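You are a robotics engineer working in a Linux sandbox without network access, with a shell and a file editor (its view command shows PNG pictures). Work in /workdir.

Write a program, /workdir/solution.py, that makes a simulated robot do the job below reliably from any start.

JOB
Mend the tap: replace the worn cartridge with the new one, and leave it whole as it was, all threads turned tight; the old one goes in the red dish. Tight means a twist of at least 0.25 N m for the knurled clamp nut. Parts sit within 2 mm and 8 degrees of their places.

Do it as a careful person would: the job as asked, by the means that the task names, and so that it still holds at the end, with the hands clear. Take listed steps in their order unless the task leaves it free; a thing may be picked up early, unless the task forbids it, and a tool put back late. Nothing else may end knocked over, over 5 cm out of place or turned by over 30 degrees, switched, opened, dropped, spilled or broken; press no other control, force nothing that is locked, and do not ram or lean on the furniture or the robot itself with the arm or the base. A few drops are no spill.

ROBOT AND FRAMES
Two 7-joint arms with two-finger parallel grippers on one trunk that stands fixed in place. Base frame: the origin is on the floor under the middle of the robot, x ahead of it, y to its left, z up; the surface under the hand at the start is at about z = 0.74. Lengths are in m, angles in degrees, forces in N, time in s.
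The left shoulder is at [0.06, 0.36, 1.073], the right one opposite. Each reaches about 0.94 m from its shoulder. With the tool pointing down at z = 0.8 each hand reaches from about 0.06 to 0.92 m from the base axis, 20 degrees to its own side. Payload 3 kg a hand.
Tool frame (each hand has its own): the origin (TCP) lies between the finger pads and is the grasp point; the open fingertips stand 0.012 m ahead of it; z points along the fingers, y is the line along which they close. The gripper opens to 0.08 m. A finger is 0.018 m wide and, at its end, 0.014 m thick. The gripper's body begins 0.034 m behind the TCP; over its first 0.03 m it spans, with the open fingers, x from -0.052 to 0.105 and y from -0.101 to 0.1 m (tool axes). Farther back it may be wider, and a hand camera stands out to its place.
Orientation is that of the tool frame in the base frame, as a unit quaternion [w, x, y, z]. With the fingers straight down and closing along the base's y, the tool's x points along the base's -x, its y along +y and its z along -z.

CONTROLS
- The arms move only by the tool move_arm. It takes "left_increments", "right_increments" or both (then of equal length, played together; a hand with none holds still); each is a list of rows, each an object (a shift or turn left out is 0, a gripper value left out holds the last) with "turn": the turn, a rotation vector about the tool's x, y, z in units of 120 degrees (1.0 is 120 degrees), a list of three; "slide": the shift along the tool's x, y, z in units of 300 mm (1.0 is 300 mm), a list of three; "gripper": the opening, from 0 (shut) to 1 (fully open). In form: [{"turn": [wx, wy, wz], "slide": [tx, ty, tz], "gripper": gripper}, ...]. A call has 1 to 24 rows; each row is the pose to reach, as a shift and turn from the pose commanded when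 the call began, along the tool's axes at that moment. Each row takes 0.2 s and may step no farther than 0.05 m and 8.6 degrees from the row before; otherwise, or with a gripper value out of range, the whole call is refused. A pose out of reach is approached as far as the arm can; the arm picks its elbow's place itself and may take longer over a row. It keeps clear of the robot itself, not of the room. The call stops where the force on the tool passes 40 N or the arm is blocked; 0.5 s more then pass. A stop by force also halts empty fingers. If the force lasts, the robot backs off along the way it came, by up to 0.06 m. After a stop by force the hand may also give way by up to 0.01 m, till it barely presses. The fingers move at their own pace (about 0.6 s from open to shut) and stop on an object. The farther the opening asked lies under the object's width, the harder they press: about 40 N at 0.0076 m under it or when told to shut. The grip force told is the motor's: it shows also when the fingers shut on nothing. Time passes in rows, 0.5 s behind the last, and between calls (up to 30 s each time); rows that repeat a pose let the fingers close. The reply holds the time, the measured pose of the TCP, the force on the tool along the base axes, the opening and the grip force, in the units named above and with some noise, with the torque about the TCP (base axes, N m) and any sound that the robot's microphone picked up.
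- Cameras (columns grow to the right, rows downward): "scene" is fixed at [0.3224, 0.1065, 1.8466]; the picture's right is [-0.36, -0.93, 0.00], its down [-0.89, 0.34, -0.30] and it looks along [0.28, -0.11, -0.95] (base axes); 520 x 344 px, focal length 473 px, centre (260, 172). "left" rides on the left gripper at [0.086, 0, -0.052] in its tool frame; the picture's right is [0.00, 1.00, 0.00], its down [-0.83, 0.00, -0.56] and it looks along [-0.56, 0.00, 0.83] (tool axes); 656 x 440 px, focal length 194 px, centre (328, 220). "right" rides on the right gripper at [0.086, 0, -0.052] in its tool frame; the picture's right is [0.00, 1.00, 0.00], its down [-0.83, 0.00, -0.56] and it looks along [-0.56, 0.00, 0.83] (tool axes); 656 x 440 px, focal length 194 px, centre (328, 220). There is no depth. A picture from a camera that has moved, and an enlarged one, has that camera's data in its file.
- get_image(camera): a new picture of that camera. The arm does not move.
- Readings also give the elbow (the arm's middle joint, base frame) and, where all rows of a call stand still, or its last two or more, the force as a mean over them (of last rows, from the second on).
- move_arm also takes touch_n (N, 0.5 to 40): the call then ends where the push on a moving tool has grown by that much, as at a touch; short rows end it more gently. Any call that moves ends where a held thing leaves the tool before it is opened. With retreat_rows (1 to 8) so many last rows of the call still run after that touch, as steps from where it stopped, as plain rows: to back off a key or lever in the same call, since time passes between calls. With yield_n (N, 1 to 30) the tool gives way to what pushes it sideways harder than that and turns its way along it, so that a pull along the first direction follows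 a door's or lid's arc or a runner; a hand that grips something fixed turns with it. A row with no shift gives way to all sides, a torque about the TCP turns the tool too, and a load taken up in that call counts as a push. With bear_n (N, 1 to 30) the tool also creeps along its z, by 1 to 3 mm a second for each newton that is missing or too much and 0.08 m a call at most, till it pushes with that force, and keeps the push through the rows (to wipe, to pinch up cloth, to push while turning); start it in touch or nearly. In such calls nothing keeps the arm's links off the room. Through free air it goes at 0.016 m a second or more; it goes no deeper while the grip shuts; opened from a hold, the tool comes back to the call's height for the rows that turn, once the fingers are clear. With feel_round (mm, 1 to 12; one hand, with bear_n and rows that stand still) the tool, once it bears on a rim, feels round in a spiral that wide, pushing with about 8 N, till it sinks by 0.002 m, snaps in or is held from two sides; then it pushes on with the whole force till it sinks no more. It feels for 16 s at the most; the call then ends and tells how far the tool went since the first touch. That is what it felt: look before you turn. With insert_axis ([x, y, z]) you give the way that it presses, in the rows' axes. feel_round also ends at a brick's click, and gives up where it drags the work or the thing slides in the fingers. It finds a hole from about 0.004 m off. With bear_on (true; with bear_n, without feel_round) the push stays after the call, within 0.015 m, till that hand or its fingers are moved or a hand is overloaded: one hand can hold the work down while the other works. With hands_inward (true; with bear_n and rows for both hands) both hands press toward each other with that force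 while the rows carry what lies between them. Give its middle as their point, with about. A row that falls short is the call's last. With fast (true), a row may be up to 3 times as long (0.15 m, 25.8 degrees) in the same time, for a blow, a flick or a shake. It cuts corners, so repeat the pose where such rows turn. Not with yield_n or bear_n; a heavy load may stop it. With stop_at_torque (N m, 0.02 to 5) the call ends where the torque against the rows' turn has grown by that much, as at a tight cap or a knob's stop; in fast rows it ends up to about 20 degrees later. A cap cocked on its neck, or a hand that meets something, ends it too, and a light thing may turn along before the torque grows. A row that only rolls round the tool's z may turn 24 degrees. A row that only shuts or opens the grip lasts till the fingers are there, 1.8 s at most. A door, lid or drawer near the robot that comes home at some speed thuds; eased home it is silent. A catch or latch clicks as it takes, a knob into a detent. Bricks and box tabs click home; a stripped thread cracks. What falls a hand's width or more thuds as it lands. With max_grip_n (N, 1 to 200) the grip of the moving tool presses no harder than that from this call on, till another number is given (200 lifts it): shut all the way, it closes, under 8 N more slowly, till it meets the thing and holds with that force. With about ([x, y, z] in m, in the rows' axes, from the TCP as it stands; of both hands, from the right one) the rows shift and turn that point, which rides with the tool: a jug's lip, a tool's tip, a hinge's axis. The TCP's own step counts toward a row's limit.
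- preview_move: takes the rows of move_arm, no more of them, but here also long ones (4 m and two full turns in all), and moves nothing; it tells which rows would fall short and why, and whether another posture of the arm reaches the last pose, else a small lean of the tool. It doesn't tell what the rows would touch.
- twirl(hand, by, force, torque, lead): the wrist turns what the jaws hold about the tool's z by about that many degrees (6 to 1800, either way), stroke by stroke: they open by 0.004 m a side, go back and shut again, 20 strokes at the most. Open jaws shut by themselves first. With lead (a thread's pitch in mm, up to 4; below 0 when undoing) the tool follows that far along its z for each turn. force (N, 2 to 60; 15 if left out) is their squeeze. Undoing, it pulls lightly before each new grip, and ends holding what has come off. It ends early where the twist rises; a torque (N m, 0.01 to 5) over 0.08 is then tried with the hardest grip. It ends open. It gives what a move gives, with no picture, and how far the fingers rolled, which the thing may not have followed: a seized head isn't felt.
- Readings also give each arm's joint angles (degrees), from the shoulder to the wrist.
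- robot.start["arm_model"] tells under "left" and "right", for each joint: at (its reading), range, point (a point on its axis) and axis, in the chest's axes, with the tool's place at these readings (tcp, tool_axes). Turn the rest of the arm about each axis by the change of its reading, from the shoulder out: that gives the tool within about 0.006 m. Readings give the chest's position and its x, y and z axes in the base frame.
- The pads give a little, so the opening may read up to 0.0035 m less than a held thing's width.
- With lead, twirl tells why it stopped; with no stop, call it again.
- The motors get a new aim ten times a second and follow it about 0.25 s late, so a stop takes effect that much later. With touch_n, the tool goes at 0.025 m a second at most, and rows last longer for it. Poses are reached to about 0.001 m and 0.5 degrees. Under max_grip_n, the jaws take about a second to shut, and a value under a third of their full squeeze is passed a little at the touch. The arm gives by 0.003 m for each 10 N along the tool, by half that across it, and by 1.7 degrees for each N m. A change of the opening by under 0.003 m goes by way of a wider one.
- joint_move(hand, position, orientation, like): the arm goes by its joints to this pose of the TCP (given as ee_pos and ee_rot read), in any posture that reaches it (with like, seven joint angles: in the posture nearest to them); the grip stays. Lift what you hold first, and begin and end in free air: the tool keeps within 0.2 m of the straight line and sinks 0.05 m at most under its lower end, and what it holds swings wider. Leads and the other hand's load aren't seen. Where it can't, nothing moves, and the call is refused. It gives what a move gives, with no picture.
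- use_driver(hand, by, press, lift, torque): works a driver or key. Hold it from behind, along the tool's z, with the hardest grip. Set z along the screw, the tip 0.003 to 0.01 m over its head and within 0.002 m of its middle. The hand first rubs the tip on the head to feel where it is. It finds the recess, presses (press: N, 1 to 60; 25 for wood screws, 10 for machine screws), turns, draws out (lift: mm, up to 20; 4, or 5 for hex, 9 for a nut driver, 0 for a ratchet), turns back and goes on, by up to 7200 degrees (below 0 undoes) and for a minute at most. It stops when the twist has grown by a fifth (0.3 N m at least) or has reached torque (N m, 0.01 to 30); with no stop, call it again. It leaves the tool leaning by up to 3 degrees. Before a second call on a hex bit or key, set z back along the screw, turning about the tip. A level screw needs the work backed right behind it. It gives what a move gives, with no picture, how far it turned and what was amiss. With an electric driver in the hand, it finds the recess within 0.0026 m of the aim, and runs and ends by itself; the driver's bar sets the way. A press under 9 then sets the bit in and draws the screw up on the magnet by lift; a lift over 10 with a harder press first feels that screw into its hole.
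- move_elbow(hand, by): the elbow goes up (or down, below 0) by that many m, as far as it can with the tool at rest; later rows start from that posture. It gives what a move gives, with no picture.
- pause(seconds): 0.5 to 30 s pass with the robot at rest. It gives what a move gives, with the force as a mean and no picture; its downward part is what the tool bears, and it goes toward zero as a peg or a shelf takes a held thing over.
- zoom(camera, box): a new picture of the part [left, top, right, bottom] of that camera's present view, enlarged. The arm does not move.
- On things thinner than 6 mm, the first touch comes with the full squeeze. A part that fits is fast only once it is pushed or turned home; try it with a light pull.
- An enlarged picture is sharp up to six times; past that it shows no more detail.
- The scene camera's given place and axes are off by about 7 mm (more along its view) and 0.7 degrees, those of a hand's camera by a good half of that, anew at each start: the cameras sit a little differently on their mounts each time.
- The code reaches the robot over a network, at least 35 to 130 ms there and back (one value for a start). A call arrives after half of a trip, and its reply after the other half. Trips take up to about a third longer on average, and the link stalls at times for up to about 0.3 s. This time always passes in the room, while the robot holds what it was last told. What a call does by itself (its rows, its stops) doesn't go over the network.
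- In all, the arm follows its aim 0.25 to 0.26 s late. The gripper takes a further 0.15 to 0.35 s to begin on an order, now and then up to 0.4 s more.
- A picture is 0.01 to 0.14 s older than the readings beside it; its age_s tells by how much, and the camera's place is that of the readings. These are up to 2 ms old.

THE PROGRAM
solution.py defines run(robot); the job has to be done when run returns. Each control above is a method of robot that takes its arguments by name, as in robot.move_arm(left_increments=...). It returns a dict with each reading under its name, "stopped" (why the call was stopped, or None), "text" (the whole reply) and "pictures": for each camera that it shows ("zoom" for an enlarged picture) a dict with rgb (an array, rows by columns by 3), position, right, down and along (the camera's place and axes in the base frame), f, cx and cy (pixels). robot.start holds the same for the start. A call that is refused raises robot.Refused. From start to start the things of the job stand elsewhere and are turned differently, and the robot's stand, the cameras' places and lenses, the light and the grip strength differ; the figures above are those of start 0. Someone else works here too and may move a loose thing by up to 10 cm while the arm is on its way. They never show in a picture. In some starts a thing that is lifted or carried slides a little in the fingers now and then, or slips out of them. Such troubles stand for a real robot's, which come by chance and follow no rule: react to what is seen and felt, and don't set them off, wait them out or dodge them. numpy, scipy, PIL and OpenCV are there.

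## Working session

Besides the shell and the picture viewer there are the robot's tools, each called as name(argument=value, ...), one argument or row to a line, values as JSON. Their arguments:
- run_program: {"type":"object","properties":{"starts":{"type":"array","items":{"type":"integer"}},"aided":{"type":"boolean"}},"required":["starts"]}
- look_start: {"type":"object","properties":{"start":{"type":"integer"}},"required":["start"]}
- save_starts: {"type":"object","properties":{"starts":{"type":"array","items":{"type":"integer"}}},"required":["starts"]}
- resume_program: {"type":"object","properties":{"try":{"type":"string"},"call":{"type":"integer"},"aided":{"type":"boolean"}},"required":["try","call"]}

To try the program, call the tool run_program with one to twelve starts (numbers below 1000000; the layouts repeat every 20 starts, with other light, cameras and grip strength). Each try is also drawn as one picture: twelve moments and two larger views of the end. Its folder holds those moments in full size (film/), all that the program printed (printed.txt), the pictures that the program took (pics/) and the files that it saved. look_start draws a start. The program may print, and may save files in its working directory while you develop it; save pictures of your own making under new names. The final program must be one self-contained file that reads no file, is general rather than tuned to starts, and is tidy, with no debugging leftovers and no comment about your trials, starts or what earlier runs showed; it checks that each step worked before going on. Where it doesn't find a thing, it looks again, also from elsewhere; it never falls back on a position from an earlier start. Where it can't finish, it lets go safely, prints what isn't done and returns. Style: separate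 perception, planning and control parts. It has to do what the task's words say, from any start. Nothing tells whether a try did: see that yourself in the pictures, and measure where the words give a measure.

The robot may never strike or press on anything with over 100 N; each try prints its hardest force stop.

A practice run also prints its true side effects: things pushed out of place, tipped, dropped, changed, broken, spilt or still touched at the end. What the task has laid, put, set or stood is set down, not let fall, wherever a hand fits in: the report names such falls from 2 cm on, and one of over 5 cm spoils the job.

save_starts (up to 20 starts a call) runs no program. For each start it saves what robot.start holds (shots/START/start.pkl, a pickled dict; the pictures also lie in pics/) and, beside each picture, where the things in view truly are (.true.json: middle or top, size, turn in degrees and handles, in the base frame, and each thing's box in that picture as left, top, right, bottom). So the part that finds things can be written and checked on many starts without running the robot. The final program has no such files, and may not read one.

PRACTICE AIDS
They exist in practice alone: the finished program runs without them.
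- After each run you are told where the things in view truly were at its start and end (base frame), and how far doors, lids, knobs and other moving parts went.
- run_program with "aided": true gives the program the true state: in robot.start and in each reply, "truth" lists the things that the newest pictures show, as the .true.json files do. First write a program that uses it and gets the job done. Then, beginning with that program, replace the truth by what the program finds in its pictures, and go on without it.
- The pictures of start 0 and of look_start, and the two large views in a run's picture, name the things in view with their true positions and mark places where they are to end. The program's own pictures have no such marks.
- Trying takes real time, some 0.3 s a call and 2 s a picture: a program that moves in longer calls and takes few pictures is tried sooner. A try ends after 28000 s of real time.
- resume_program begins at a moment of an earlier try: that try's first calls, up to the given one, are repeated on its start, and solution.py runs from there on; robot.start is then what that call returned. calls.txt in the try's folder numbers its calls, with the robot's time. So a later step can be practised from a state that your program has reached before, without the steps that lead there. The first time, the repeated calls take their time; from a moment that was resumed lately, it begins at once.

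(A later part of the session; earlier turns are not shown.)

View /workdir/pics/m2.png

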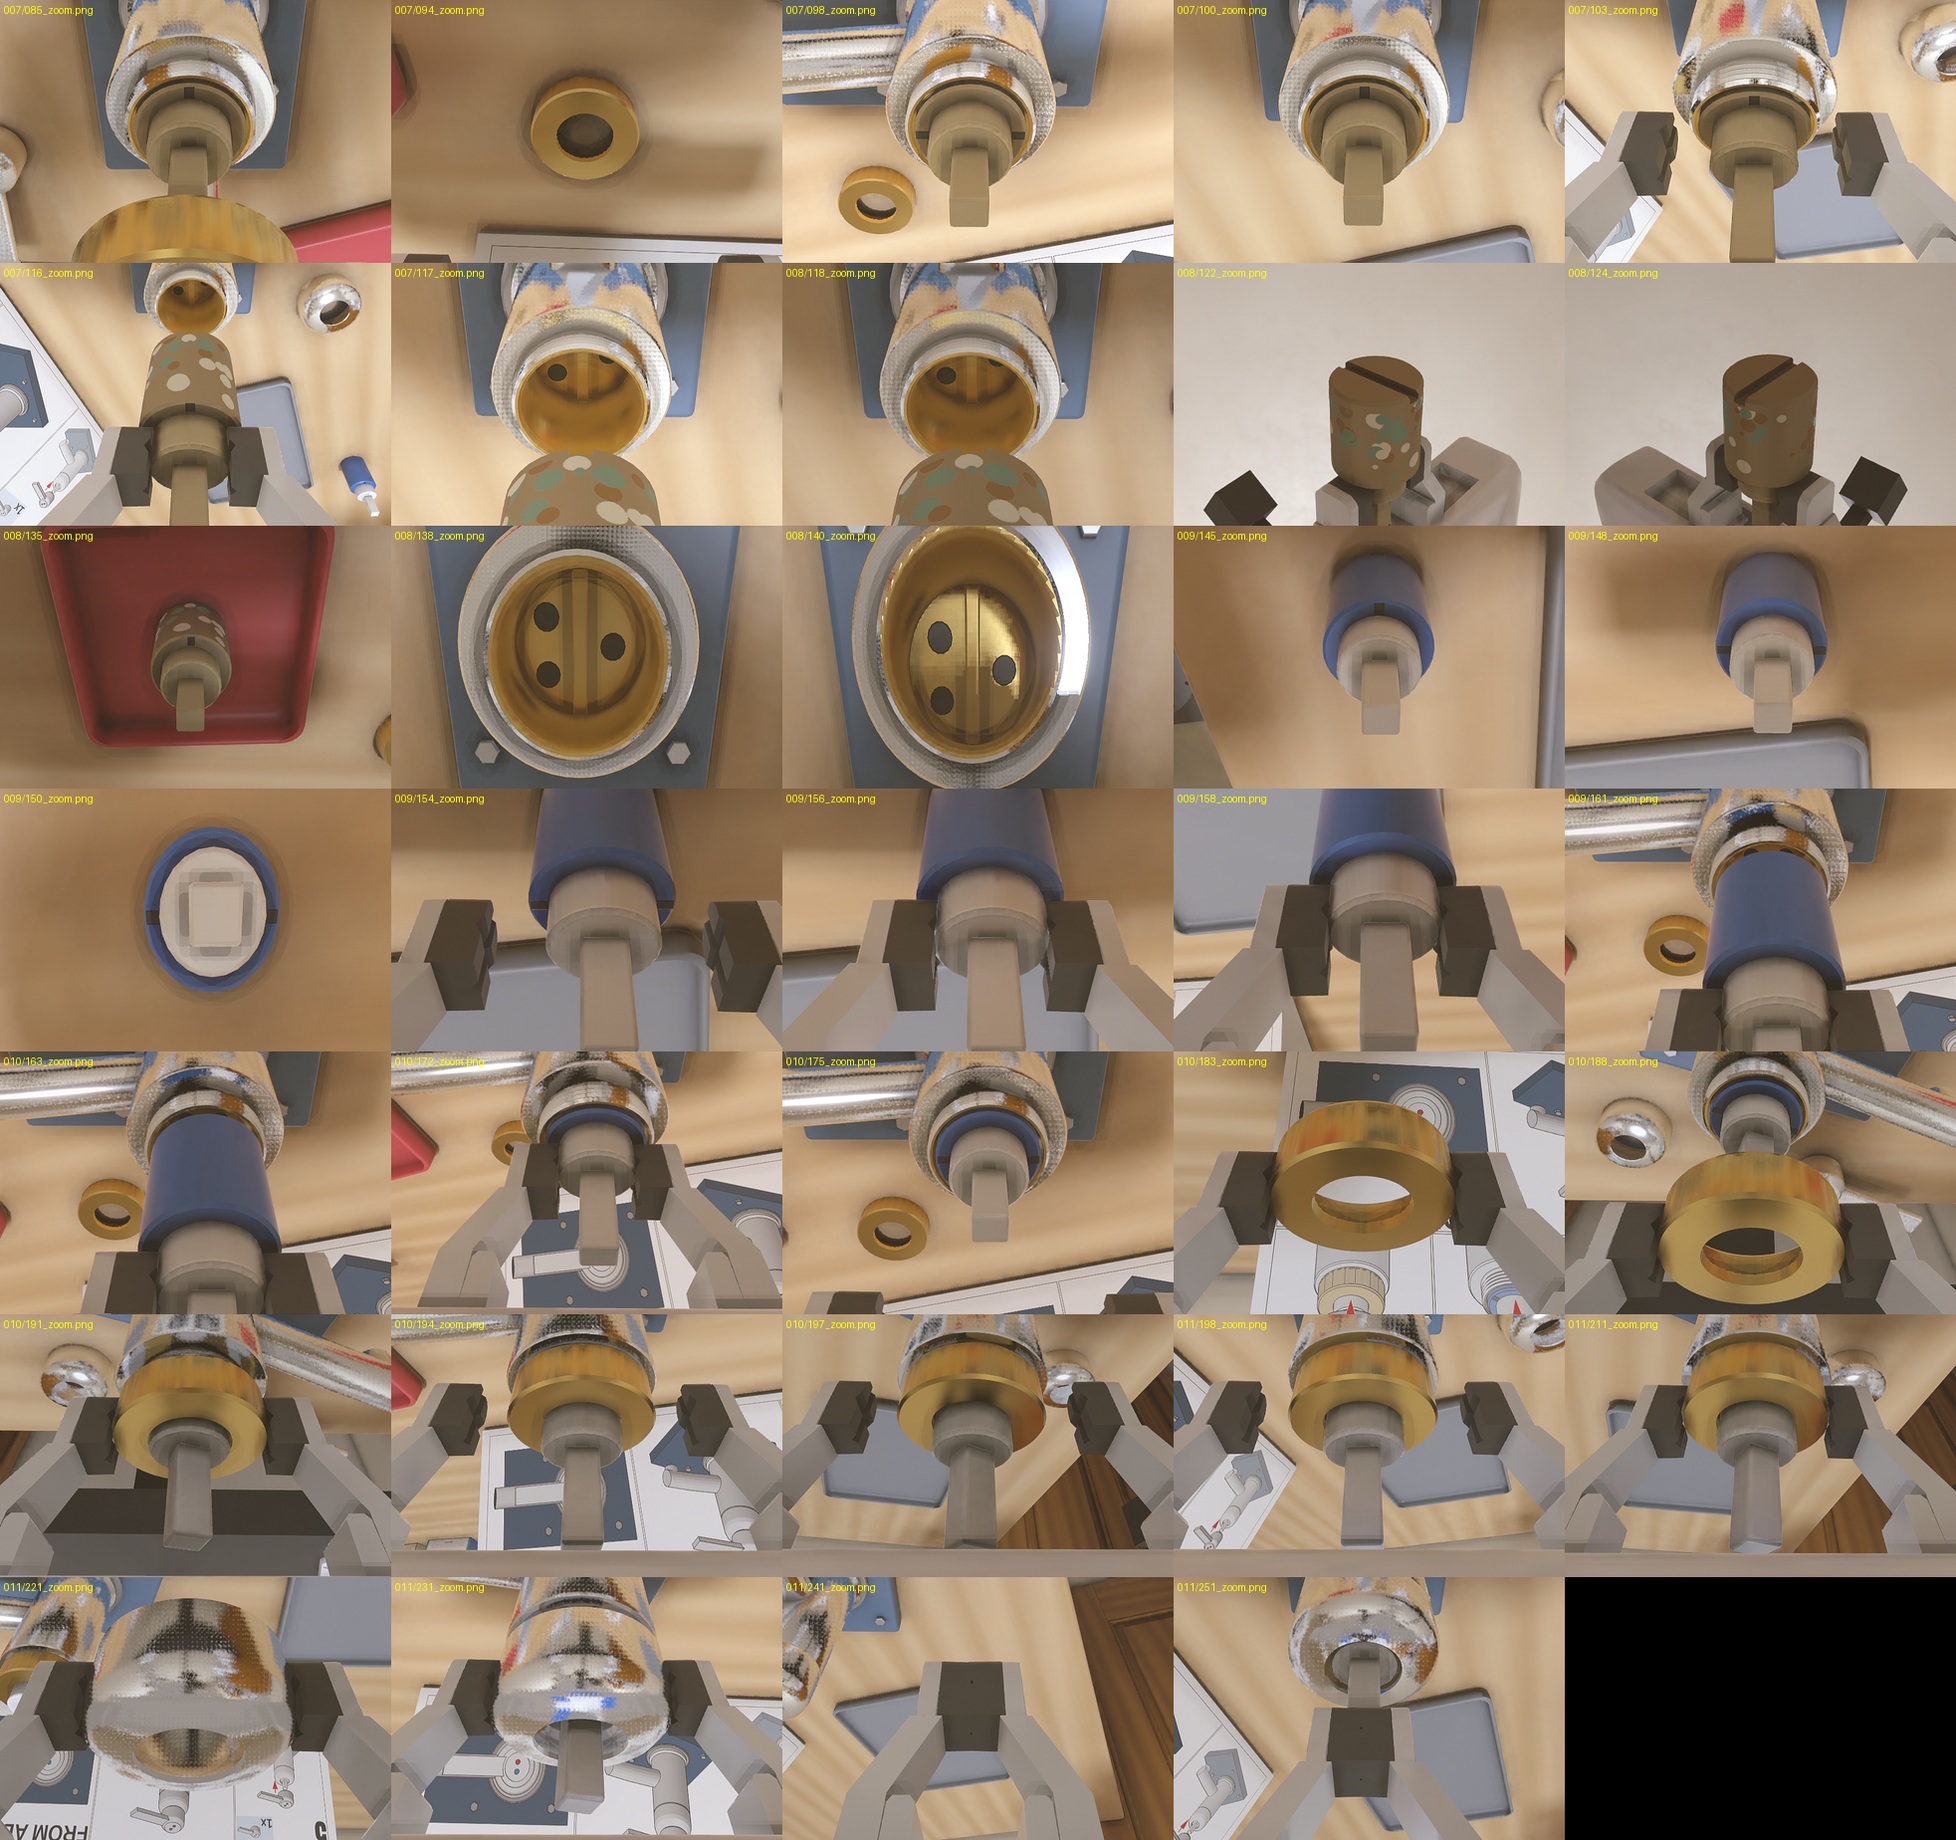

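```bash
cd /workdir; for r in 004 011 015 016 017; do echo == $r; cut -c1-210 runs/${r}_start0/printed.txt | head -48; done
```

```text
== 004
               t=29.5 p=[ 0.4706 -0.0995  0.9438] yaw=70.88 z=[0.09 0.07] F=[1.0, -0.3, -0.3] T=[0.0, 0.03, -0.01] w=0.0415 g=40.4 q7=-38.2 stop=None
               t=31.1 p=[ 0.4695 -0.1002  0.7753] yaw=70.88 z=[0.09 0.07] F=[0.0, -0.2, -0.2] T=[-0.03, -0.04, 0.0] w=0.0415 g=40.5 q7=-22.8 stop=None
touch          t=33.4 p=[ 0.47   -0.1003  0.7566] yaw=70.88 z=[0.09 0.07] F=[-0.3, 0.7, -0.4] T=[0.03, 0.04, 0.01] w=0.0415 g=39.8 q7=-21.5 stop=stopped in row 8 (right hand): the force on the tool changed by a
               t=34.6 p=[ 0.4699 -0.1003  0.7565] yaw=70.88 z=[0.09 0.07] F=[0.3, -0.6, -1.0] T=[-0.04, 0.02, 0.0] w=0.0597 g=0.0 q7=-21.5 stop=None
               t=36.0 p=[ 0.4702 -0.1001  0.8366] yaw=70.88 z=[0.09 0.07] F=[0.5, -0.7, -0.1] T=[0.02, -0.01, 0.02] w=0.0597 g=0.1 q7=-28.5 stop=None
{'name': 'tap lever', 'centre': [0.459, -0.133, 0.758], 'size': [0.111, 0.042, 0.036], 'yaw': -109.0, 'tilt': 0, 'foot_top_z': [0.74, 0.776]}
               t=38.7 p=[ 0.4695 -0.0994  0.941 ] yaw=0.11 z=[0.11 0.  ] F=[-0.4, 0.8, 0.2] T=[-0.03, 0.01, -0.01] w=0.0797 g=0.0 q7=32.6 stop=None
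               t=40.3 p=[ 0.6247 -0.047   0.9281] yaw=-0.12 z=[-0.46 -0.34] F=[-0.8, -0.2, -0.2] T=[-0.01, 0.01, 0.0] w=0.0797 g=0.1 q7=34.8 stop=None
               t=44.2 p=[ 0.624  -0.0463  0.8587] yaw=0.34 z=[-0.12  0.34] F=[0.6, 1.1, 0.0] T=[-0.01, 0.04, 0.0] w=0.0797 g=0.1 q7=35.5 stop=stopped in row 8 (right hand): the force on the tool changed by as m
shut           t=46.1 p=[ 0.624  -0.0472  0.8586] yaw=0.34 z=[-0.12  0.23] F=[0.2, -3.0, 0.7] T=[0.03, 0.04, 0.04] w=0.0557 g=40.2 q7=35.5 stop=None
               t=47.7 p=[ 0.624  -0.0472  0.8586] yaw=0.34 z=[-0.12  0.23] F=[1.1, -2.4, 0.3] T=[-0.34, -0.03, -0.16] w=0.0557 g=40.1 q7=35.6 stop=None
pull           t=49.4 p=[ 0.6239 -0.0472  0.8586] yaw=0.34 z=[-0.12  0.23] F=[2.5, -2.1, -4.0] T=[-0.13, -0.03, -0.02] w=0.0557 g=39.7 q7=35.6 stop=None
pull           t=50.8 p=[ 0.6239 -0.0472  0.8586] yaw=0.34 z=[-0.23  0.23] F=[4.2, -0.4, -7.7] T=[0.0, -0.06, 0.0] w=0.0557 g=39.9 q7=35.6 stop=None
pull           t=52.2 p=[ 0.6239 -0.0472  0.8586] yaw=0.23 z=[-0.23  0.11] F=[4.5, 2.7, -12.9] T=[0.0, -0.05, -0.03] w=0.0557 g=39.7 q7=35.6 stop=None
pull           t=53.6 p=[ 0.6237 -0.0463  0.8673] yaw=0.34 z=[-0.12  0.23] F=[-0.2, -0.4, 0.3] T=[-0.04, 0.0, 0.02] w=0.0552 g=39.1 q7=35.4 stop=None
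pull           t=55.1 p=[ 0.6235 -0.0465  0.8687] yaw=0.34 z=[-0.12  0.23] F=[0.1, 0.6, -0.3] T=[-0.01, -0.02, 0.0] w=0.0552 g=38.6 q7=35.4 stop=None
up             t=58.1 p=[ 0.6233 -0.0467  0.9285] yaw=0.34 z=[-0.12  0.23] F=[-0.3, -0.5, -0.9] T=[-0.01, 0.0, -0.01] w=0.0552 g=39.0 q7=34.1 stop=None
{'name': 'mixer tap', 'centre': [0.615, -0.073, 0.798], 'size': [0.185, 0.11, 0.117], 'yaw': -109.0, 'tilt': 0, 'foot_top_z': [0.74, 0.857]}
{'name': 'new cartridge', 'centre': [0.51, 0.344, 0.777], 'size': [0.035, 0.035, 0.073], 'yaw': -99.0, 'tilt': 0, 'foot_top_z': [0.74, 0.813]}
{'name': 'chrome dome cover', 'centre': [0.624, -0.047, 0.929], 'size': [0.056, 0.056, 0.025], 'yaw': -109.0, 'tilt': 0, 'foot_top_z': [0.917, 0.942]}
{'name': 'tap lever', 'centre': [0.459, -0.133, 0.758], 'size': [0.111, 0.042, 0.036], 'yaw': -109.0, 'tilt': 0, 'foot_top_z': [0.74, 0.776]}
{'name': 'mixer scrap', 'top': [0.663, -0.288, 0.744], 'size': [0.112, 0.112], 'yaw': -88.0}
{'name': 'tap leaflet', 'centre': [0.91, -0.007, 0.873], 'size': [0.42, 0.193, 0.265], 'yaw': -93.0, 'tilt': 0, 'foot_top_z': [0.74, 1.005]}
{'name': 'red dish', 'centre': [0.663, -0.288, 0.751], 'size': [0.12, 0.12, 0.022], 'yaw': -88.0, 'tilt': 0, 'foot_top_z': [0.74, 0.762]}
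{'name': 'grey parts tray', 'centre': [0.655, 0.255, 0.746], 'size': [0.24, 0.17, 0.013], 'yaw': -90.0, 'tilt': 0, 'foot_top_z': [0.74, 0.753]}
{'name': 'knurled clamp nut', 'centre': [0.623, -0.047, 0.855], 'size': [0.049, 0.049, 0.014], 'yaw': -109.0, 'tilt': 0, 'foot_top_z': [0.848, 0.862]}
{'name': 'worn cartridge', 'centre': [0.623, -0.047, 0.856], 'size': [0.035, 0.035, 0.073], 'yaw': -109.0, 'tilt': 0, 'foot_top_z': [0.82, 0.893]}
== 011
               t=414.2 p=[ 0.6239 -0.0465  0.8625] yaw=99.90 z=[-0.18  0.15] F=[1.1, 0.6, -0.2] T=[-0.04, -0.24, -0.08] w=0.0476 g=39.1 q7=-64.6 stop=None
undo           t=415.5 p=[ 0.6239 -0.0466  0.8625] yaw=100.23 z=[-0.18  0.15] F=[0.8, 0.1, -0.2] T=[0.02, 0.41, 0.14] w=0.0476 g=40.0 q7=-64.8 stop=None
undo           t=416.7 p=[ 0.6239 -0.0466  0.8625] yaw=100.55 z=[-0.1   0.23] F=[2.1, -0.1, -0.6] T=[0.01, 0.35, 0.13] w=0.0474 g=39.5 q7=-65.0 stop=None
undo           t=418.1 p=[ 0.6239 -0.0467  0.8625] yaw=100.80 z=[-0.07 -0.09] F=[1.0, -0.2, -0.3] T=[-0.01, 0.29, 0.0] w=0.0474 g=39.9 q7=-65.1 stop=None
undo           t=419.3 p=[ 0.6239 -0.0468  0.8625] yaw=101.20 z=[ 0. -0.] F=[-0.7, -0.1, -0.3] T=[0.01, -0.41, 0.17] w=0.0475 g=39.3 q7=-65.5 stop=None
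undo           t=420.5 p=[ 0.624  -0.0469  0.8625] yaw=101.70 z=[ 0. -0.] F=[-0.4, -0.5, 2.1] T=[-0.03, 0.36, 0.28] w=0.0475 g=38.4 q7=-66.0 stop=None
undo           t=421.7 p=[ 0.624  -0.047   0.8625] yaw=102.18 z=[ 0. -0.] F=[-0.8, -0.1, -0.2] T=[0.01, -0.37, 0.22] w=0.0474 g=38.4 q7=-66.4 stop=None
undo           t=423.0 p=[ 0.6238 -0.047   0.8628] yaw=102.59 z=[ 0. -0.] F=[1.8, -0.1, -0.3] T=[0.0, -0.02, 0.04] w=0.0472 g=38.4 q7=-66.8 stop=None
tighten        t=424.2 p=[ 0.6238 -0.047   0.8628] yaw=102.34 z=[ 0. -0.] F=[0.2, -0.9, 1.4] T=[-0.02, 0.4, 0.41] w=0.0472 g=37.8 q7=-66.6 stop=None
tighten        t=425.4 p=[ 0.6238 -0.0469  0.8627] yaw=101.45 z=[ 0. -0.] F=[-0.4, -0.9, 1.7] T=[0.02, 0.37, 0.62] w=0.0472 g=38.1 q7=-65.6 stop=None
    knurled clamp nut [0.624, -0.047, 0.855] -120.0 0 [0.848, 0.862]
    mixer tap [0.615, -0.073, 0.798] -109.0 0 [0.74, 0.857]
               t=434.6 p=[0.52   0.0494 0.7551] yaw=0.23 z=[0.11 0.  ] F=[-0.8, -0.1, -1.3] T=[-0.02, 0.02, 0.03] w=0.0798 g=0.0 q7=41.5 stop=None
               t=437.9 p=[0.5195 0.0491 0.9349] yaw=0.23 z=[ 0.   -0.11] F=[-0.5, -0.9, -0.7] T=[-0.01, 0.03, 0.02] w=0.0551 g=39.7 q7=41.6 stop=None
    chrome dome cover [0.52, 0.049, 0.933] -109.0 0 [0.92, 0.945]
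               t=440.3 p=[ 0.6246 -0.0471  0.9153] yaw=-0.23 z=[0. 0.] F=[0.1, -0.2, -0.3] T=[-0.02, -0.01, 0.01] w=0.0551 g=39.6 q7=28.1 stop=None
on             t=442.9 p=[ 0.6243 -0.0472  0.8743] yaw=-0.23 z=[-0.11 -0.11] F=[0.2, -0.2, 0.0] T=[-0.01, 0.01, -0.01] w=0.0551 g=40.3 q7=28.1 stop=stopped in row 10 (right hand): the force on the tool changed 
push           t=444.2 p=[ 0.6244 -0.047   0.8732] yaw=-0.23 z=[-0.12 -0.23] F=[-1.1, -2.0, 0.3] T=[-0.02, 0.01, 0.03] w=0.0551 g=39.3 q7=28.1 stop=None
['stopped', 'text', 't', 'chest position', 'chest axes', 'stops so far', 'truth', 'pictures'] None xes: [[1.0, 0.0, 0.0], [0.0, 1.0, 0.0001], [0.0, -0.0001, 1.0]] | stops so far: 1, the hardest at 40 N
push           t=445.5 p=[ 0.6244 -0.0471  0.8723] yaw=-0.23 z=[-0.12 -0.23] F=[-1.3, -3.3, 0.8] T=[-0.05, 0.04, -0.03] w=0.0551 g=40.0 q7=28.1 stop=None
['stopped', 'text', 't', 'chest position', 'chest axes', 'stops so far', 'truth', 'pictures'] None 1.0, 0.0, 0.0001], [0.0, 1.0, 0.0001], [-0.0001, -0.0001, 1.0]] | stops so far: 1, the hardest at 40 N
push           t=446.8 p=[ 0.6245 -0.0471  0.8709] yaw=-0.23 z=[-0.12 -0.23] F=[-2.6, -2.4, 0.1] T=[-0.08, 0.03, 0.0] w=0.0551 g=39.9 q7=28.1 stop=None
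['stopped', 'text', 't', 'chest position', 'chest axes', 'stops so far', 'truth', 'pictures'] None 1.0, 0.0, 0.0001], [0.0, 1.0, 0.0001], [-0.0001, -0.0001, 1.0]] | stops so far: 1, the hardest at 40 N
push           t=448.0 p=[ 0.6245 -0.0471  0.8693] yaw=-0.23 z=[-0.12 -0.23] F=[-2.6, -2.4, 1.0] T=[-0.06, 0.04, -0.03] w=0.0551 g=39.9 q7=28.1 stop=None
['stopped', 'text', 't', 'chest position', 'chest axes', 'stops so far', 'truth', 'pictures'] None 1.0, 0.0, 0.0001], [0.0, 1.0, 0.0001], [-0.0001, -0.0001, 1.0]] | stops so far: 1, the hardest at 40 N
push           t=449.2 p=[ 0.6242 -0.0473  0.868 ] yaw=-0.23 z=[-0.12 -0.23] F=[-1.9, -2.7, 1.2] T=[-0.04, 0.07, 0.02] w=0.0551 g=39.7 q7=28.1 stop=None
['stopped', 'text', 't', 'chest position', 'chest axes', 'stops so far', 'truth', 'pictures'] None 1.0, 0.0, 0.0001], [0.0, 1.0, 0.0001], [-0.0001, -0.0001, 1.0]] | stops so far: 1, the hardest at 40 N
push           t=450.5 p=[ 0.6243 -0.0471  0.8669] yaw=-0.23 z=[-0.12 -0.23] F=[-3.0, -2.5, 1.4] T=[-0.01, 0.04, 0.0] w=0.0551 g=39.7 q7=28.1 stop=None
['stopped', 'text', 't', 'chest position', 'chest axes', 'stops so far', 'truth', 'pictures'] None 1.0, 0.0, 0.0001], [0.0, 1.0, 0.0001], [-0.0001, -0.0001, 1.0]] | stops so far: 1, the hardest at 40 N
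    chrome dome cover [0.625, -0.047, 0.864] -109.0 2 [0.851, 0.878]
               t=459.2 p=[ 0.4693 -0.1009  0.7563] yaw=71.45 z=[-0.19 -0.13] F=[-0.6, 0.1, -0.8] T=[-0.01, 0.02, 0.01] w=0.0754 g=0.0 q7=-33.9 stop=None
               t=462.7 p=[ 0.4695 -0.1011  0.9367] yaw=71.29 z=[ 0.29 -0.21] F=[0.9, 0.5, 0.1] T=[0.0, 0.02, -0.02] w=0.0 g=30.7 q7=-38.4 stop=None
    tap lever [0.52, -0.203, 0.758] -95.0 0 [0.74, 0.776]
               t=465.2 p=[ 0.623  -0.0475  0.9151] yaw=70.78 z=[ 0.13 -0.19] F=[0.5, -0.5, -0.4] T=[-0.06, -0.03, -0.05] w=0.0 g=31.6 q7=-40.0 stop=None
on             t=466.9 p=[ 0.6242 -0.0479  0.9053] yaw=70.78 z=[ 0.29 -0.21] F=[0.2, -0.4, -0.4] T=[-0.02, -0.01, 0.03] w=0.0 g=30.8 q7=-40.0 stop=stopped in row 5 (right hand): the force on the tool changed by
push           t=468.1 p=[ 0.6242 -0.0478  0.9053] yaw=70.78 z=[ 0.29 -0.21] F=[0.6, -0.2, 3.6] T=[-0.01, 0.0, -0.02] w=0.0 g=30.7 q7=-40.0 stop=None
xes: [[1.0, 0.0, 0.0001], [0.0, 1.0, 0.0], [-0.0001, 0.0, 1.0]] | stops so far: 1, the hardest at 40 N
push           t=469.3 p=[ 0.6242 -0.0478  0.9053] yaw=70.78 z=[ 0.23 -0.12] F=[-2.0, -0.4, 6.7] T=[0.0, 0.04, -0.02] w=0.0 g=30.7 q7=-40.0 stop=None
xes: [[1.0, 0.0, 0.0002], [0.0, 1.0, 0.0], [-0.0002, 0.0, 1.0]] | stops so far: 1, the hardest at 40 N
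push           t=470.6 p=[ 0.6242 -0.0478  0.9053] yaw=70.78 z=[ 0.23 -0.12] F=[-2.7, -1.4, 7.4] T=[-0.02, 0.07, -0.03] w=0.0 g=31.0 q7=-40.0 stop=None
xes: [[1.0, 0.0, 0.0002], [0.0, 1.0, 0.0], [-0.0002, 0.0, 1.0]] | stops so far: 1, the hardest at 40 N
push           t=471.8 p=[ 0.6242 -0.0478  0.9053] yaw=70.78 z=[ 0.23 -0.12] F=[-3.8, -2.4, 11.8] T=[-0.03, 0.05, 0.02] w=0.0 g=30.9 q7=-40.0 stop=None
xes: [[1.0, 0.0, 0.0004], [0.0, 1.0, 0.0], [-0.0004, 0.0, 1.0]] | stops so far: 1, the hardest at 40 N
push           t=473.0 p=[ 0.6242 -0.0478  0.9053] yaw=70.78 z=[ 0.23 -0.12] F=[-3.8, -2.5, 14.5] T=[-0.06, 0.1, -0.01] w=0.0 g=31.0 q7=-40.0 stop=None
1.0, 0.0, 0.0004], [0.0, 1.0, 0.0001], [-0.0004, -0.0001, 1.0]] | stops so far: 1, the hardest at 40 N
push           t=474.2 p=[ 0.6242 -0.0478  0.9052] yaw=70.78 z=[ 0.39 -0.15] F=[-6.0, -3.2, 17.3] T=[-0.02, 0.09, 0.0] w=0.0 g=31.2 q7=-40.0 stop=None
1.0, 0.0, 0.0005], [0.0, 1.0, 0.0001], [-0.0005, -0.0001, 1.0]] | stops so far: 1, the hardest at 40 N
    tap lever [0.52, -0.203, 0.758] -95.0 0 [0.74, 0.776]
== 015
               t=440.5 p=[ 0.6238 -0.0467  0.9154] yaw=-0.11 z=[-0.23  0.11] F=[0.4, 0.9, 0.8] T=[-0.01, 0.03, 0.0] w=0.055 g=40.0 q7=27.9 stop=None 
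on             t=443.6 p=[ 0.6238 -0.0466  0.8617] yaw=-0.11 z=[-0.34  0.11] F=[0.0, 0.0, 0.2] T=[-0.01, 0.02, -0.03] w=0.055 g=39.7 q7=27.8 stop=stopped in row 13 (right hand): the force on the tool change 
push           t=444.9 p=[ 0.6238 -0.0466  0.8617] yaw=-0.11 z=[-0.34  0.11] F=[-1.9, -1.5, 3.1] T=[-0.02, -0.04, -0.03] w=0.055 g=39.8 q7=27.8 stop=None 
push           t=446.1 p=[ 0.6239 -0.0466  0.8617] yaw=-0.11 z=[-0.23  0.11] F=[-1.6, -0.8, 6.0] T=[0.11, -0.07, -0.05] w=0.055 g=40.3 q7=27.8 stop=None 
push           t=447.3 p=[ 0.6239 -0.0466  0.8617] yaw=-0.23 z=[-0.23  0.12] F=[-2.4, -2.3, 10.6] T=[0.01, 0.04, 0.0] w=0.055 g=40.2 q7=27.9 stop=None 
push           t=448.6 p=[ 0.6239 -0.0466  0.8617] yaw=-0.23 z=[-0.23  0.12] F=[-3.1, -2.5, 11.5] T=[-0.14, 0.11, 0.08] w=0.055 g=40.1 q7=27.9 stop=None 
push           t=449.8 p=[ 0.6239 -0.0466  0.8617] yaw=-0.23 z=[-0.23  0.12] F=[-4.3, -2.9, 13.9] T=[-0.1, 0.03, -0.07] w=0.055 g=39.6 q7=27.9 stop=None 
push           t=451.0 p=[ 0.6239 -0.0466  0.8616] yaw=-0.23 z=[0. 0.] F=[-5.9, -3.6, 17.4] T=[-0.13, 0.03, -0.06] w=0.055 g=39.5 q7=28.0 stop=None 
push           t=452.2 p=[ 0.6244 -0.0466  0.861 ] yaw=-0.34 z=[0.   0.11] F=[-6.5, -3.9, 19.0] T=[-0.05, 0.03, -0.1] w=0.055 g=40.5 q7=28.0 stop=None 
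push           t=453.5 p=[ 0.6245 -0.0468  0.8598] yaw=-0.34 z=[0.   0.11] F=[-7.0, -4.4, 20.8] T=[-0.17, 0.04, -0.13] w=0.055 g=39.5 q7=28.0 stop=None 
push           t=454.7 p=[ 0.6245 -0.0468  0.8598] yaw=-0.46 z=[0.   0.11] F=[-7.8, -4.7, 20.9] T=[-0.11, 0.02, -0.13] w=0.055 g=39.8 q7=28.1 stop=None 
push           t=455.9 p=[ 0.6245 -0.0468  0.8598] yaw=-0.46 z=[0.12 0.11] F=[-6.5, -5.7, 25.0] T=[-0.22, 0.1, -0.1] w=0.055 g=40.1 q7=28.1 stop=None 
push           t=457.2 p=[ 0.6245 -0.0468  0.8598] yaw=-0.34 z=[ 0.11 -0.  ] F=[-11.9, -6.1, 28.1] T=[-0.12, -0.05, -0.19] w=0.055 g=39.6 q7=28.1 stop=None 
urn about the tool's z of: [120.0, -270.0]
chest position: [-0.0007, -0.0002, 1.0731]
chest axes: [[1.0, 0.0, 0.0009], [0.0, 1.0, 0.0001], [-0.0009, -0.0001, 1.0]]
stops so far: 1, the hardest at 40 N
    chrome dome cover [0.624, -0.047, 0.859] -109.0 0 [0.847, 0.872]
pull           t=458.5 p=[ 0.6245 -0.0468  0.8597] yaw=-0.34 z=[0.11 0.11] F=[-5.4, -4.9, 22.6] T=[-0.11, -0.01, -0.03] w=0.055 g=39.8 q7=28.1 stop=None 
pull           t=459.8 p=[ 0.6245 -0.0468  0.8597] yaw=-0.34 z=[ 0.11 -0.  ] F=[-5.2, -3.2, 19.5] T=[-0.13, -0.04, -0.11] w=0.055 g=40.3 q7=28.1 stop=None 
pull           t=461.0 p=[ 0.6245 -0.0468  0.8598] yaw=-0.34 z=[ 0.11 -0.  ] F=[-4.3, -3.2, 16.4] T=[-0.17, -0.09, -0.08] w=0.055 g=40.0 q7=28.1 stop=None 
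pull           t=462.2 p=[ 0.6245 -0.0468  0.8598] yaw=-0.23 z=[ 0.11 -0.  ] F=[-2.2, -2.7, 11.4] T=[-0.13, -0.04, -0.11] w=0.055 g=39.9 q7=28.1 stop=None 
pull           t=463.4 p=[ 0.6244 -0.0469  0.8598] yaw=-0.11 z=[0. 0.] F=[0.5, -0.3, 7.9] T=[-0.08, -0.11, -0.02] w=0.055 g=39.7 q7=27.9 stop=None 
pull           t=464.7 p=[ 0.6242 -0.0469  0.8598] yaw=-0.11 z=[-0.11  0.  ] F=[-0.6, -2.8, 6.7] T=[0.05, -0.11, -0.03] w=0.055 g=39.8 q7=27.9 stop=None 
    chrome dome cover [0.624, -0.047, 0.859] -109.0 0 [0.847, 0.872]
    tap lever [0.459, -0.133, 0.758] -109.0 0 [0.74, 0.776]
               t=475.3 p=[ 0.4699 -0.101   0.7556] yaw=71.04 z=[-0.16  0.03] F=[0.2, 0.1, 0.1] T=[0.02, -0.02, -0.01] w=0.0751 g=0.1 q7=-33.6 stop=None 
               t=478.5 p=[ 0.4688 -0.1013  0.9357] yaw=71.04 z=[0.03 0.16] F=[0.0, 0.3, -1.2] T=[-0.01, 0.0, 0.0] w=0.0 g=28.2 q7=-38.7 stop=None 
    tap lever [0.52, -0.203, 0.758] -95.0 0 [0.74, 0.776]
               t=481.1 p=[ 0.6227 -0.0475  0.9141] yaw=71.04 z=[-0.16  0.03] F=[-1.1, -0.8, -0.1] T=[0.04, 0.02, -0.03] w=0.0 g=28.2 q7=-40.1 stop=None 
on             t=482.7 p=[ 0.6239 -0.0472  0.9052] yaw=71.04 z=[-0.16  0.03] F=[0.2, -0.2, 0.7] T=[-0.02, 0.01, -0.02] w=0.0 g=28.0 q7=-40.1 stop=stopped in row 5 (right hand): the force on the tool changed 
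push           t=483.9 p=[ 0.624  -0.0472  0.9052] yaw=71.04 z=[0. 0.] F=[-0.4, 0.4, 2.0] T=[-0.04, 0.03, -0.01] w=0.0 g=28.7 q7=-40.0 stop=None 
push           t=485.2 p=[ 0.6239 -0.0472  0.9052] yaw=71.04 z=[0. 0.] F=[-2.2, -1.7, 6.1] T=[-0.06, 0.0, 0.03] w=0.0 g=28.2 q7=-40.0 stop=None 
push           t=486.4 p=[ 0.6239 -0.0472  0.9052] yaw=71.04 z=[0. 0.] F=[-1.9, -2.0, 7.7] T=[-0.03, 0.04, 0.03] w=0.0 g=28.5 q7=-40.0 stop=None 
push           t=487.6 p=[ 0.6239 -0.0472  0.9052] yaw=71.20 z=[0.25 0.04] F=[-4.6, -3.4, 11.8] T=[0.0, 0.06, 0.01] w=0.0 g=28.0 q7=-40.0 stop=None 
push           t=488.8 p=[ 0.6239 -0.0472  0.9052] yaw=71.20 z=[0.25 0.04] F=[-4.6, -2.6, 14.4] T=[-0.1, 0.11, 0.03] w=0.0 g=28.4 q7=-40.0 stop=None 
push           t=490.1 p=[ 0.6239 -0.0472  0.9051] yaw=71.20 z=[0.25 0.04] F=[-6.3, -3.0, 17.4] T=[-0.07, 0.07, 0.03] w=0.0 g=28.2 q7=-40.0 stop=None 
push           t=491.3 p=[ 0.6239 -0.0472  0.9051] yaw=71.20 z=[0.25 0.04] F=[-6.6, -5.1, 20.4] T=[-0.04, 0.1, -0.01] w=0.0 g=28.8 q7=-40.0 stop=None 
    tap lever [0.52, -0.203, 0.758] -95.0 0 [0.74, 0.776]
pull           t=492.7 p=[ 0.6239 -0.0472  0.9051] yaw=71.20 z=[0.25 0.04] F=[-6.1, -4.3, 19.2] T=[-0.05, 0.1, 0.04] w=0.0 g=28.6 q7=-40.0 stop=None 
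pull           t=493.9 p=[ 0.6239 -0.0472  0.9051] yaw=71.20 z=[0.25 0.04] F=[-5.8, -3.9, 17.8] T=[-0.06, 0.08, 0.01] w=0.0 g=28.3 q7=-40.0 stop=None 
pull           t=495.1 p=[ 0.6239 -0.0472  0.9051] yaw=71.20 z=[0.25 0.04] F=[-5.4, -3.9, 15.6] T=[-0.04, 0.07, 0.02] w=0.0 g=28.4 q7=-40.0 stop=None 
pull           t=496.4 p=[ 0.6239 -0.0472  0.9052] yaw=71.20 z=[0.28 0.2 ] F=[-2.8, -1.5, 13.6] T=[-0.04, 0.1, 0.01] w=0.0 g=28.2 q7=-40.0 stop=None 
pull           t=497.6 p=[ 0.6239 -0.0472  0.9052] yaw=71.20 z=[0.25 0.04] F=[-2.0, 0.2, 10.9] T=[-0.07, 0.09, -0.01] w=0.0 g=28.4 q7=-40.0 stop=None 
pull           t=498.9 p=[ 0.6239 -0.0472  0.9052] yaw=71.20 z=[0.09 0.07] F=[-3.4, -1.9, 9.7] T=[-0.01, 0.05, 0.0] w=0.0 g=28.2 q7=-40.0 stop=None 
pull           t=500.1 p=[ 0.624  -0.0472  0.9052] yaw=71.20 z=[0.09 0.07] F=[-1.5, -1.8, 8.4] T=[-0.05, 0.03, 0.04] w=0.0 g=28.6 q7=-40.0 stop=None 
pull           t=501.3 p=[ 0.624  -0.0472  0.9052] yaw=71.20 z=[0.09 0.07] F=[-1.5, -1.2, 5.9] T=[-0.05, 0.02, -0.05] w=0.0 g=28.7 q7=-40.0 stop=None 
    tap lever [0.52, -0.203, 0.758] -95.0 0 [0.74, 0.776]
== 016
on             t=443.6 p=[ 0.6238 -0.0467  0.8619] yaw=-0.11 z=[-0.34  0.11] F=[0.6, 0.3, 0.6] T=[-0.02, -0.01, -0.03] w=0.055 g=40.2 q7=27.8 stop=stopped in row 13 (right hand): the force on the tool change {'
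pull           t=444.9 p=[ 0.6238 -0.0468  0.8636] yaw=-0.11 z=[-0.34  0.11] F=[0.5, 0.9, 0.5] T=[0.0, -0.01, 0.03] w=0.055 g=40.1 q7=27.8 stop=None 
pull           t=446.1 p=[ 0.6237 -0.0467  0.8643] yaw=-0.11 z=[-0.34  0.11] F=[-0.5, 0.1, 0.6] T=[0.0, 0.01, 0.0] w=0.055 g=40.0 q7=27.8 stop=None 
pull           t=447.3 p=[ 0.6237 -0.0468  0.8655] yaw=-0.11 z=[-0.34  0.11] F=[0.0, 0.2, -1.2] T=[-0.01, 0.01, -0.01] w=0.055 g=40.1 q7=27.8 stop=None 
pull           t=448.5 p=[ 0.6237 -0.0468  0.8675] yaw=-0.11 z=[-0.34  0.11] F=[0.5, 0.2, -0.5] T=[-0.01, 0.0, 0.02] w=0.055 g=39.5 q7=27.8 stop=None 
pull           t=449.8 p=[ 0.6238 -0.0468  0.8695] yaw=-0.11 z=[-0.34  0.11] F=[-0.1, -1.0, -0.2] T=[0.04, 0.05, 0.01] w=0.055 g=39.4 q7=27.8 stop=None 
pull           t=451.0 p=[ 0.6238 -0.0468  0.8702] yaw=-0.11 z=[-0.34  0.11] F=[-0.8, -0.7, -0.8] T=[0.01, -0.03, -0.02] w=0.055 g=39.6 q7=27.8 stop=None 
on             t=453.6 p=[ 0.624  -0.047   0.8617] yaw=-0.11 z=[-0.34  0.11] F=[-0.6, -0.2, -0.1] T=[0.0, 0.04, 0.01] w=0.055 g=39.7 q7=27.8 stop=stopped in row 10 (right hand): the force on the tool change {'s
pull           t=454.8 p=[ 0.6236 -0.0467  0.8628] yaw=-0.11 z=[-0.34  0.11] F=[-0.3, -0.1, 0.7] T=[0.0, 0.03, -0.01] w=0.055 g=40.0 q7=27.8 stop=None 
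pull           t=456.1 p=[ 0.6238 -0.0468  0.8647] yaw=-0.11 z=[-0.34  0.11] F=[0.7, -0.3, -0.4] T=[-0.02, -0.03, -0.01] w=0.055 g=40.3 q7=27.8 stop=None 
pull           t=457.3 p=[ 0.6238 -0.047   0.8659] yaw=-0.11 z=[-0.34  0.11] F=[-0.2, -1.1, -0.8] T=[0.0, 0.0, -0.01] w=0.055 g=39.6 q7=27.8 stop=None 
pull           t=458.5 p=[ 0.6236 -0.047   0.868 ] yaw=-0.11 z=[-0.34  0.11] F=[-0.2, -0.3, 0.2] T=[0.0, 0.02, -0.02] w=0.055 g=40.1 q7=27.8 stop=None 
pull           t=459.8 p=[ 0.6237 -0.0469  0.869 ] yaw=-0.11 z=[-0.34  0.11] F=[-0.1, 0.2, -0.4] T=[-0.03, -0.03, 0.0] w=0.055 g=40.1 q7=27.8 stop=None 
pull           t=461.0 p=[ 0.6236 -0.0469  0.8707] yaw=-0.11 z=[-0.34  0.11] F=[0.4, 0.2, -0.5] T=[0.0, 0.0, 0.0] w=0.055 g=40.2 q7=27.9 stop=None 
on             t=463.3 p=[ 0.6239 -0.0467  0.8615] yaw=-0.11 z=[-0.34  0.11] F=[0.7, -0.3, 0.6] T=[-0.04, 0.0, 0.01] w=0.055 g=39.7 q7=27.9 stop=stopped in row 9 (right hand): the force on the tool changed {'st
0.84
    tap lever [0.459, -0.133, 0.758] -109.0 0 [0.74, 0.776]
0.82
    tap lever [0.508, -0.189, 0.758] -97.0 0 [0.74, 0.776]
0.8
    tap lever [0.52, -0.203, 0.758] -95.0 0 [0.74, 0.776]
0.78
    tap lever [0.52, -0.203, 0.758] -95.0 0 [0.74, 0.776]
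0.765
    tap lever [0.52, -0.203, 0.758] -95.0 0 [0.74, 0.776]
0.757
    tap lever [0.52, -0.203, 0.758] -95.0 0 [0.74, 0.776]
               t=480.0 p=[ 0.5241 -0.1725  0.7575] yaw=84.00 z=[0.36 0.63] F=[1.7, -10.5, 4.0] T=[0.56, -0.2, -0.69] w=0.0749 g=0.1 q7=-59.2 stop=None 
               t=483.4 p=[ 0.5226 -0.1669  0.9354] yaw=85.38 z=[-0.17 -0.32] F=[-0.3, -0.1, -0.7] T=[0.03, 0.07, 0.0] w=0.0418 g=40.0 q7=-61.8 stop=None 
    tap lever [0.521, -0.198, 0.937] -94.0 1 [0.918, 0.956]
               t=485.9 p=[ 0.6234 -0.048   0.9138] yaw=70.78 z=[ 0.04 -0.25] F=[-0.2, -0.3, -1.4] T=[0.02, 0.01, 0.04] w=0.0418 g=40.3 q7=-38.9 stop=None 
on             t=487.3 p=[ 0.6233 -0.0479  0.9084] yaw=70.78 z=[-0.05 -0.32] F=[-1.1, -1.3, -0.5] T=[0.0, 0.03, -0.01] w=0.0418 g=40.6 q7=-38.9 stop=stopped in row 4 (right hand): the force on the tool changed 
push           t=488.5 p=[ 0.6232 -0.0479  0.9084] yaw=70.62 z=[ 0.04 -0.25] F=[-0.8, -0.3, 2.7] T=[-0.03, -0.01, 0.02] w=0.0418 g=39.2 q7=-38.9 stop=None 
push           t=489.8 p=[ 0.6231 -0.048   0.9082] yaw=70.62 z=[ 0.04 -0.25] F=[-1.8, -0.5, 6.0] T=[-0.01, 0.03, 0.02] w=0.0418 g=40.0 q7=-38.8 stop=None 
push           t=491.0 p=[ 0.623  -0.048   0.9081] yaw=70.62 z=[ 0.04 -0.25] F=[-2.9, -1.7, 8.2] T=[-0.02, 0.05, 0.03] w=0.0418 g=40.4 q7=-38.8 stop=None 
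push           t=492.2 p=[ 0.6227 -0.0482  0.902 ] yaw=70.78 z=[ 0.04 -0.25] F=[-0.1, -0.6, -1.2] T=[0.01, -0.01, -0.03] w=0.0418 g=40.4 q7=-38.8 stop=None 
push           t=493.5 p=[ 0.6228 -0.0485  0.9001] yaw=70.78 z=[ 0.04 -0.25] F=[-0.3, -0.2, -1.2] T=[0.0, 0.0, 0.02] w=0.0418 g=40.1 q7=-38.8 stop=None 
push           t=494.7 p=[ 0.6227 -0.0484  0.899 ] yaw=70.78 z=[ 0.04 -0.25] F=[0.0, -0.5, -1.2] T=[0.03, -0.02, 0.02] w=0.0418 g=40.1 q7=-38.8 stop=None 
push           t=495.9 p=[ 0.6228 -0.0486  0.8974] yaw=70.78 z=[ 0.04 -0.25] F=[-0.3, 0.7, -0.5] T=[-0.01, -0.01, 0.01] w=0.0418 g=39.7 q7=-38.8 stop=None 
push           t=497.2 p=[ 0.6226 -0.0482  0.8956] yaw=70.78 z=[ 0.04 -0.25] F=[0.1, 0.4, -1.0] T=[0.01, -0.03, 0.02] w=0.0418 g=40.5 q7=-38.7 stop=None 
push           t=498.4 p=[ 0.6227 -0.0487  0.8942] yaw=70.78 z=[ 0.04 -0.25] F=[-0.8, 0.8, -1.6] T=[0.05, 0.0, 0.05] w=0.0418 g=39.9 q7=-38.7 stop=None 
push           t=499.6 p=[ 0.6229 -0.0484  0.8934] yaw=70.62 z=[ 0.07 -0.09] F=[-0.5, 0.3, 0.5] T=[0.08, -0.05, 0.02] w=0.0418 g=40.0 q7=-38.8 stop=None 
    tap lever [0.613, -0.078, 0.894] -109.0 1 [0.875, 0.913]
pull           t=501.0 p=[ 0.6228 -0.0483  0.8937] yaw=70.78 z=[ 0.04 -0.25] F=[-0.1, -0.2, -0.6] T=[0.03, -0.05, 0.0] w=0.0418 g=40.3 q7=-38.7 stop=None 
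pull           t=502.2 p=[ 0.6229 -0.0485  0.8955] yaw=70.78 z=[ 0.04 -0.25] F=[0.1, 0.2, -1.7] T=[0.03, 0.03, 0.03] w=0.0418 g=40.2 q7=-38.7 stop=None 
pull           t=503.4 p=[ 0.6231 -0.0485  0.8972] yaw=70.78 z=[ 0.04 -0.25] F=[0.4, 0.2, -1.3] T=[0.03, -0.01, -0.02] w=0.0418 g=39.9 q7=-38.7 stop=None 
pull           t=504.7 p=[ 0.6228 -0.0484  0.8989] yaw=70.78 z=[ 0.04 -0.25] F=[-0.2, 0.3, -1.2] T=[0.04, -0.01, -0.02] w=0.0418 g=40.3 q7=-38.8 stop=None 
pull           t=505.9 p=[ 0.6227 -0.0483  0.9006] yaw=70.78 z=[ 0.04 -0.25] F=[0.1, -0.3, -1.7] T=[-0.05, 0.0, -0.02] w=0.0418 g=40.0 q7=-38.8 stop=None 
== 017
on             t=443.6 p=[ 0.6238 -0.0467  0.8619] yaw=-0.11 z=[-0.34  0.11] F=[0.6, 0.3, 0.6] T=[-0.02, -0.01, -0.03] w=0.055 g=40.2 q7=27.8 stop=stopped in row 13 (right hand): the force on the tool change 
regrasp        t=449.1 p=[ 0.624  -0.047   0.8596] yaw=-0.11 z=[ 0.23 -0.11] F=[-1.0, 0.1, -0.1] T=[0.01, 0.0, -0.01] w=0.0552 g=40.2 q7=28.1 stop=None 
   pull        t=451.1 p=[ 0.624  -0.0471  0.8631] yaw=-0.11 z=[ 0.23 -0.11] F=[0.7, -0.4, -0.8] T=[0.01, 0.01, -0.01] w=0.0552 g=40.3 q7=28.1 stop=None 
bear6          t=455.5 p=[ 0.6244 -0.0473  0.8598] yaw=-0.23 z=[ 0.23 -0.  ] F=[-2.4, -2.2, 5.7] T=[0.2, -0.06, -0.05] w=0.0551 g=39.5 q7=28.1 stop=None 
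               t=457.4 p=[ 0.6244 -0.0473  0.8598] yaw=-0.11 z=[ 0.23 -0.11] F=[-0.4, -0.1, 0.0] T=[0.0, -0.01, -0.03] w=0.0551 g=39.6 q7=28.1 stop=None 
    chrome dome cover [0.624, -0.047, 0.86] -109.0 0 [0.847, 0.872]
   pull        t=464.9 p=[ 0.6242 -0.0473  0.8638] yaw=-0.11 z=[-0.34  0.  ] F=[0.2, -0.3, -0.4] T=[0.0, 0.0, 0.02] w=0.055 g=39.7 q7=27.8 stop=None 
bear12         t=469.4 p=[ 0.6245 -0.047   0.8595] yaw=-0.23 z=[-0.23  0.  ] F=[-1.3, -1.8, 11.3] T=[-0.14, 0.06, 0.03] w=0.055 g=39.4 q7=28.0 stop=None 
               t=471.3 p=[ 0.6244 -0.047   0.8595] yaw=-0.11 z=[-0.34  0.  ] F=[0.6, -0.1, 0.3] T=[0.02, -0.02, 0.01] w=0.055 g=39.0 q7=27.8 stop=None 
    chrome dome cover [0.624, -0.047, 0.86] -109.0 0 [0.847, 0.872]
   pull        t=478.9 p=[ 0.6236 -0.0473  0.8639] yaw=0.23 z=[-0.    0.23] F=[0.5, 0.2, 0.3] T=[0.03, 0.02, -0.03] w=0.0555 g=39.8 q7=27.6 stop=None 
bear18         t=483.3 p=[ 0.6241 -0.0469  0.8602] yaw=0.23 z=[0.23 0.23] F=[-6.8, -4.0, 17.9] T=[-0.04, 0.02, -0.06] w=0.0555 g=39.8 q7=27.7 stop=None 
               t=485.6 p=[ 0.6241 -0.0469  0.8602] yaw=0.23 z=[0.23 0.23] F=[0.3, -0.7, 0.3] T=[0.02, 0.03, -0.01] w=0.0552 g=39.6 q7=27.8 stop=None 
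    chrome dome cover [0.624, -0.047, 0.86] -110.0 0 [0.847, 0.872]
   pull        t=493.1 p=[ 0.6241 -0.0471  0.8638] yaw=0.23 z=[ 0.   -0.34] F=[-1.4, -0.7, 0.6] T=[0.01, -0.01, -0.02] w=0.0552 g=39.8 q7=28.1 stop=None 
bear24         t=497.6 p=[ 0.6242 -0.0474  0.8595] yaw=0.23 z=[0.46 0.  ] F=[-8.9, -3.4, 24.2] T=[0.02, 0.02, -0.03] w=0.0552 g=39.7 q7=28.0 stop=None 
               t=499.6 p=[ 0.6239 -0.0476  0.8597] yaw=0.23 z=[ 0.   -0.23] F=[0.0, 0.0, 3.4] T=[0.05, -0.12, 0.03] w=0.0552 g=40.1 q7=28.0 stop=None 
    chrome dome cover [0.624, -0.047, 0.86] -110.0 0 [0.847, 0.872]
   pull        t=506.9 p=[ 0.6238 -0.0475  0.8643] yaw=-0.34 z=[0.11 0.11] F=[0.1, 0.2, 0.2] T=[0.02, 0.03, -0.03] w=0.0551 g=39.9 q7=28.2 stop=None 
bear30         t=511.4 p=[ 0.6245 -0.0471  0.8595] yaw=-0.46 z=[0.69 0.11] F=[-10.6, -7.6, 27.1] T=[-0.15, -0.04, -0.22] w=0.0551 g=39.9 q7=28.6 stop=None 
               t=513.2 p=[ 0.6239 -0.0469  0.8599] yaw=-0.34 z=[ 0.11 -0.  ] F=[1.2, 0.5, 3.2] T=[-0.03, 0.04, 0.01] w=0.0551 g=39.7 q7=28.3 stop=None 
    chrome dome cover [0.624, -0.047, 0.859] -109.0 0 [0.847, 0.872]
   pull        t=520.9 p=[ 0.6244 -0.0474  0.8641] yaw=0.11 z=[-0.23  0.11] F=[0.1, 0.5, -0.5] T=[0.01, 0.03, -0.01] w=0.0552 g=39.7 q7=27.7 stop=None 
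pull           t=523.6 p=[ 0.6243 -0.0475  0.8615] yaw=0.11 z=[-0.11  0.11] F=[-0.2, -0.8, 0.4] T=[0.0, 0.02, -0.01] w=0.0552 g=40.1 q7=27.7 stop=None 
pull           t=524.8 p=[ 0.6242 -0.0476  0.8633] yaw=0.11 z=[-0.11  0.11] F=[-0.2, 0.3, 0.9] T=[0.04, -0.01, 0.02] w=0.0552 g=39.7 q7=27.7 stop=None 
pull           t=526.0 p=[ 0.624  -0.0474  0.8644] yaw=0.11 z=[-0.11  0.11] F=[0.4, 0.0, -0.5] T=[-0.02, 0.02, 0.0] w=0.0552 g=40.3 q7=27.7 stop=None 
pull           t=527.2 p=[ 0.6239 -0.0475  0.8664] yaw=0.11 z=[-0.11  0.11] F=[0.3, 0.4, -0.1] T=[0.02, -0.02, -0.03] w=0.0552 g=39.9 q7=27.8 stop=None 
pull           t=528.5 p=[ 0.6241 -0.0473  0.8674] yaw=0.11 z=[-0.11  0.11] F=[0.0, 0.3, -1.0] T=[-0.03, -0.03, 0.02] w=0.0552 g=40.0 q7=27.8 stop=None 
pull           t=529.7 p=[ 0.6243 -0.0475  0.8697] yaw=0.11 z=[-0.23  0.11] F=[0.3, -0.2, 0.1] T=[-0.01, 0.0, -0.01] w=0.0552 g=39.8 q7=27.8 stop=None 
pull           t=530.9 p=[ 0.624  -0.0474  0.8704] yaw=0.11 z=[-0.23  0.11] F=[0.1, -0.4, -0.6] T=[-0.02, 0.0, 0.02] w=0.0552 g=39.7 q7=27.8 stop=None 
pull           t=532.2 p=[ 0.624  -0.0475  0.8721] yaw=0.11 z=[-0.23  0.11] F=[0.4, -0.5, -0.3] T=[0.0, -0.03, 0.01] w=0.0552 g=39.9 q7=27.8 stop=None 
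pull           t=533.4 p=[ 0.6239 -0.0475  0.8738] yaw=0.11 z=[-0.23  0.11] F=[-0.9, -0.7, -0.8] T=[0.02, -0.02, -0.02] w=0.0552 g=39.7 q7=27.8 stop=None 
pull           t=534.6 p=[ 0.624  -0.0476  0.8748] yaw=0.11 z=[-0.23  0.11] F=[-0.1, 0.0, 0.0] T=[0.03, -0.02, -0.01] w=0.0552 g=40.1 q7=27.8 stop=None 
```

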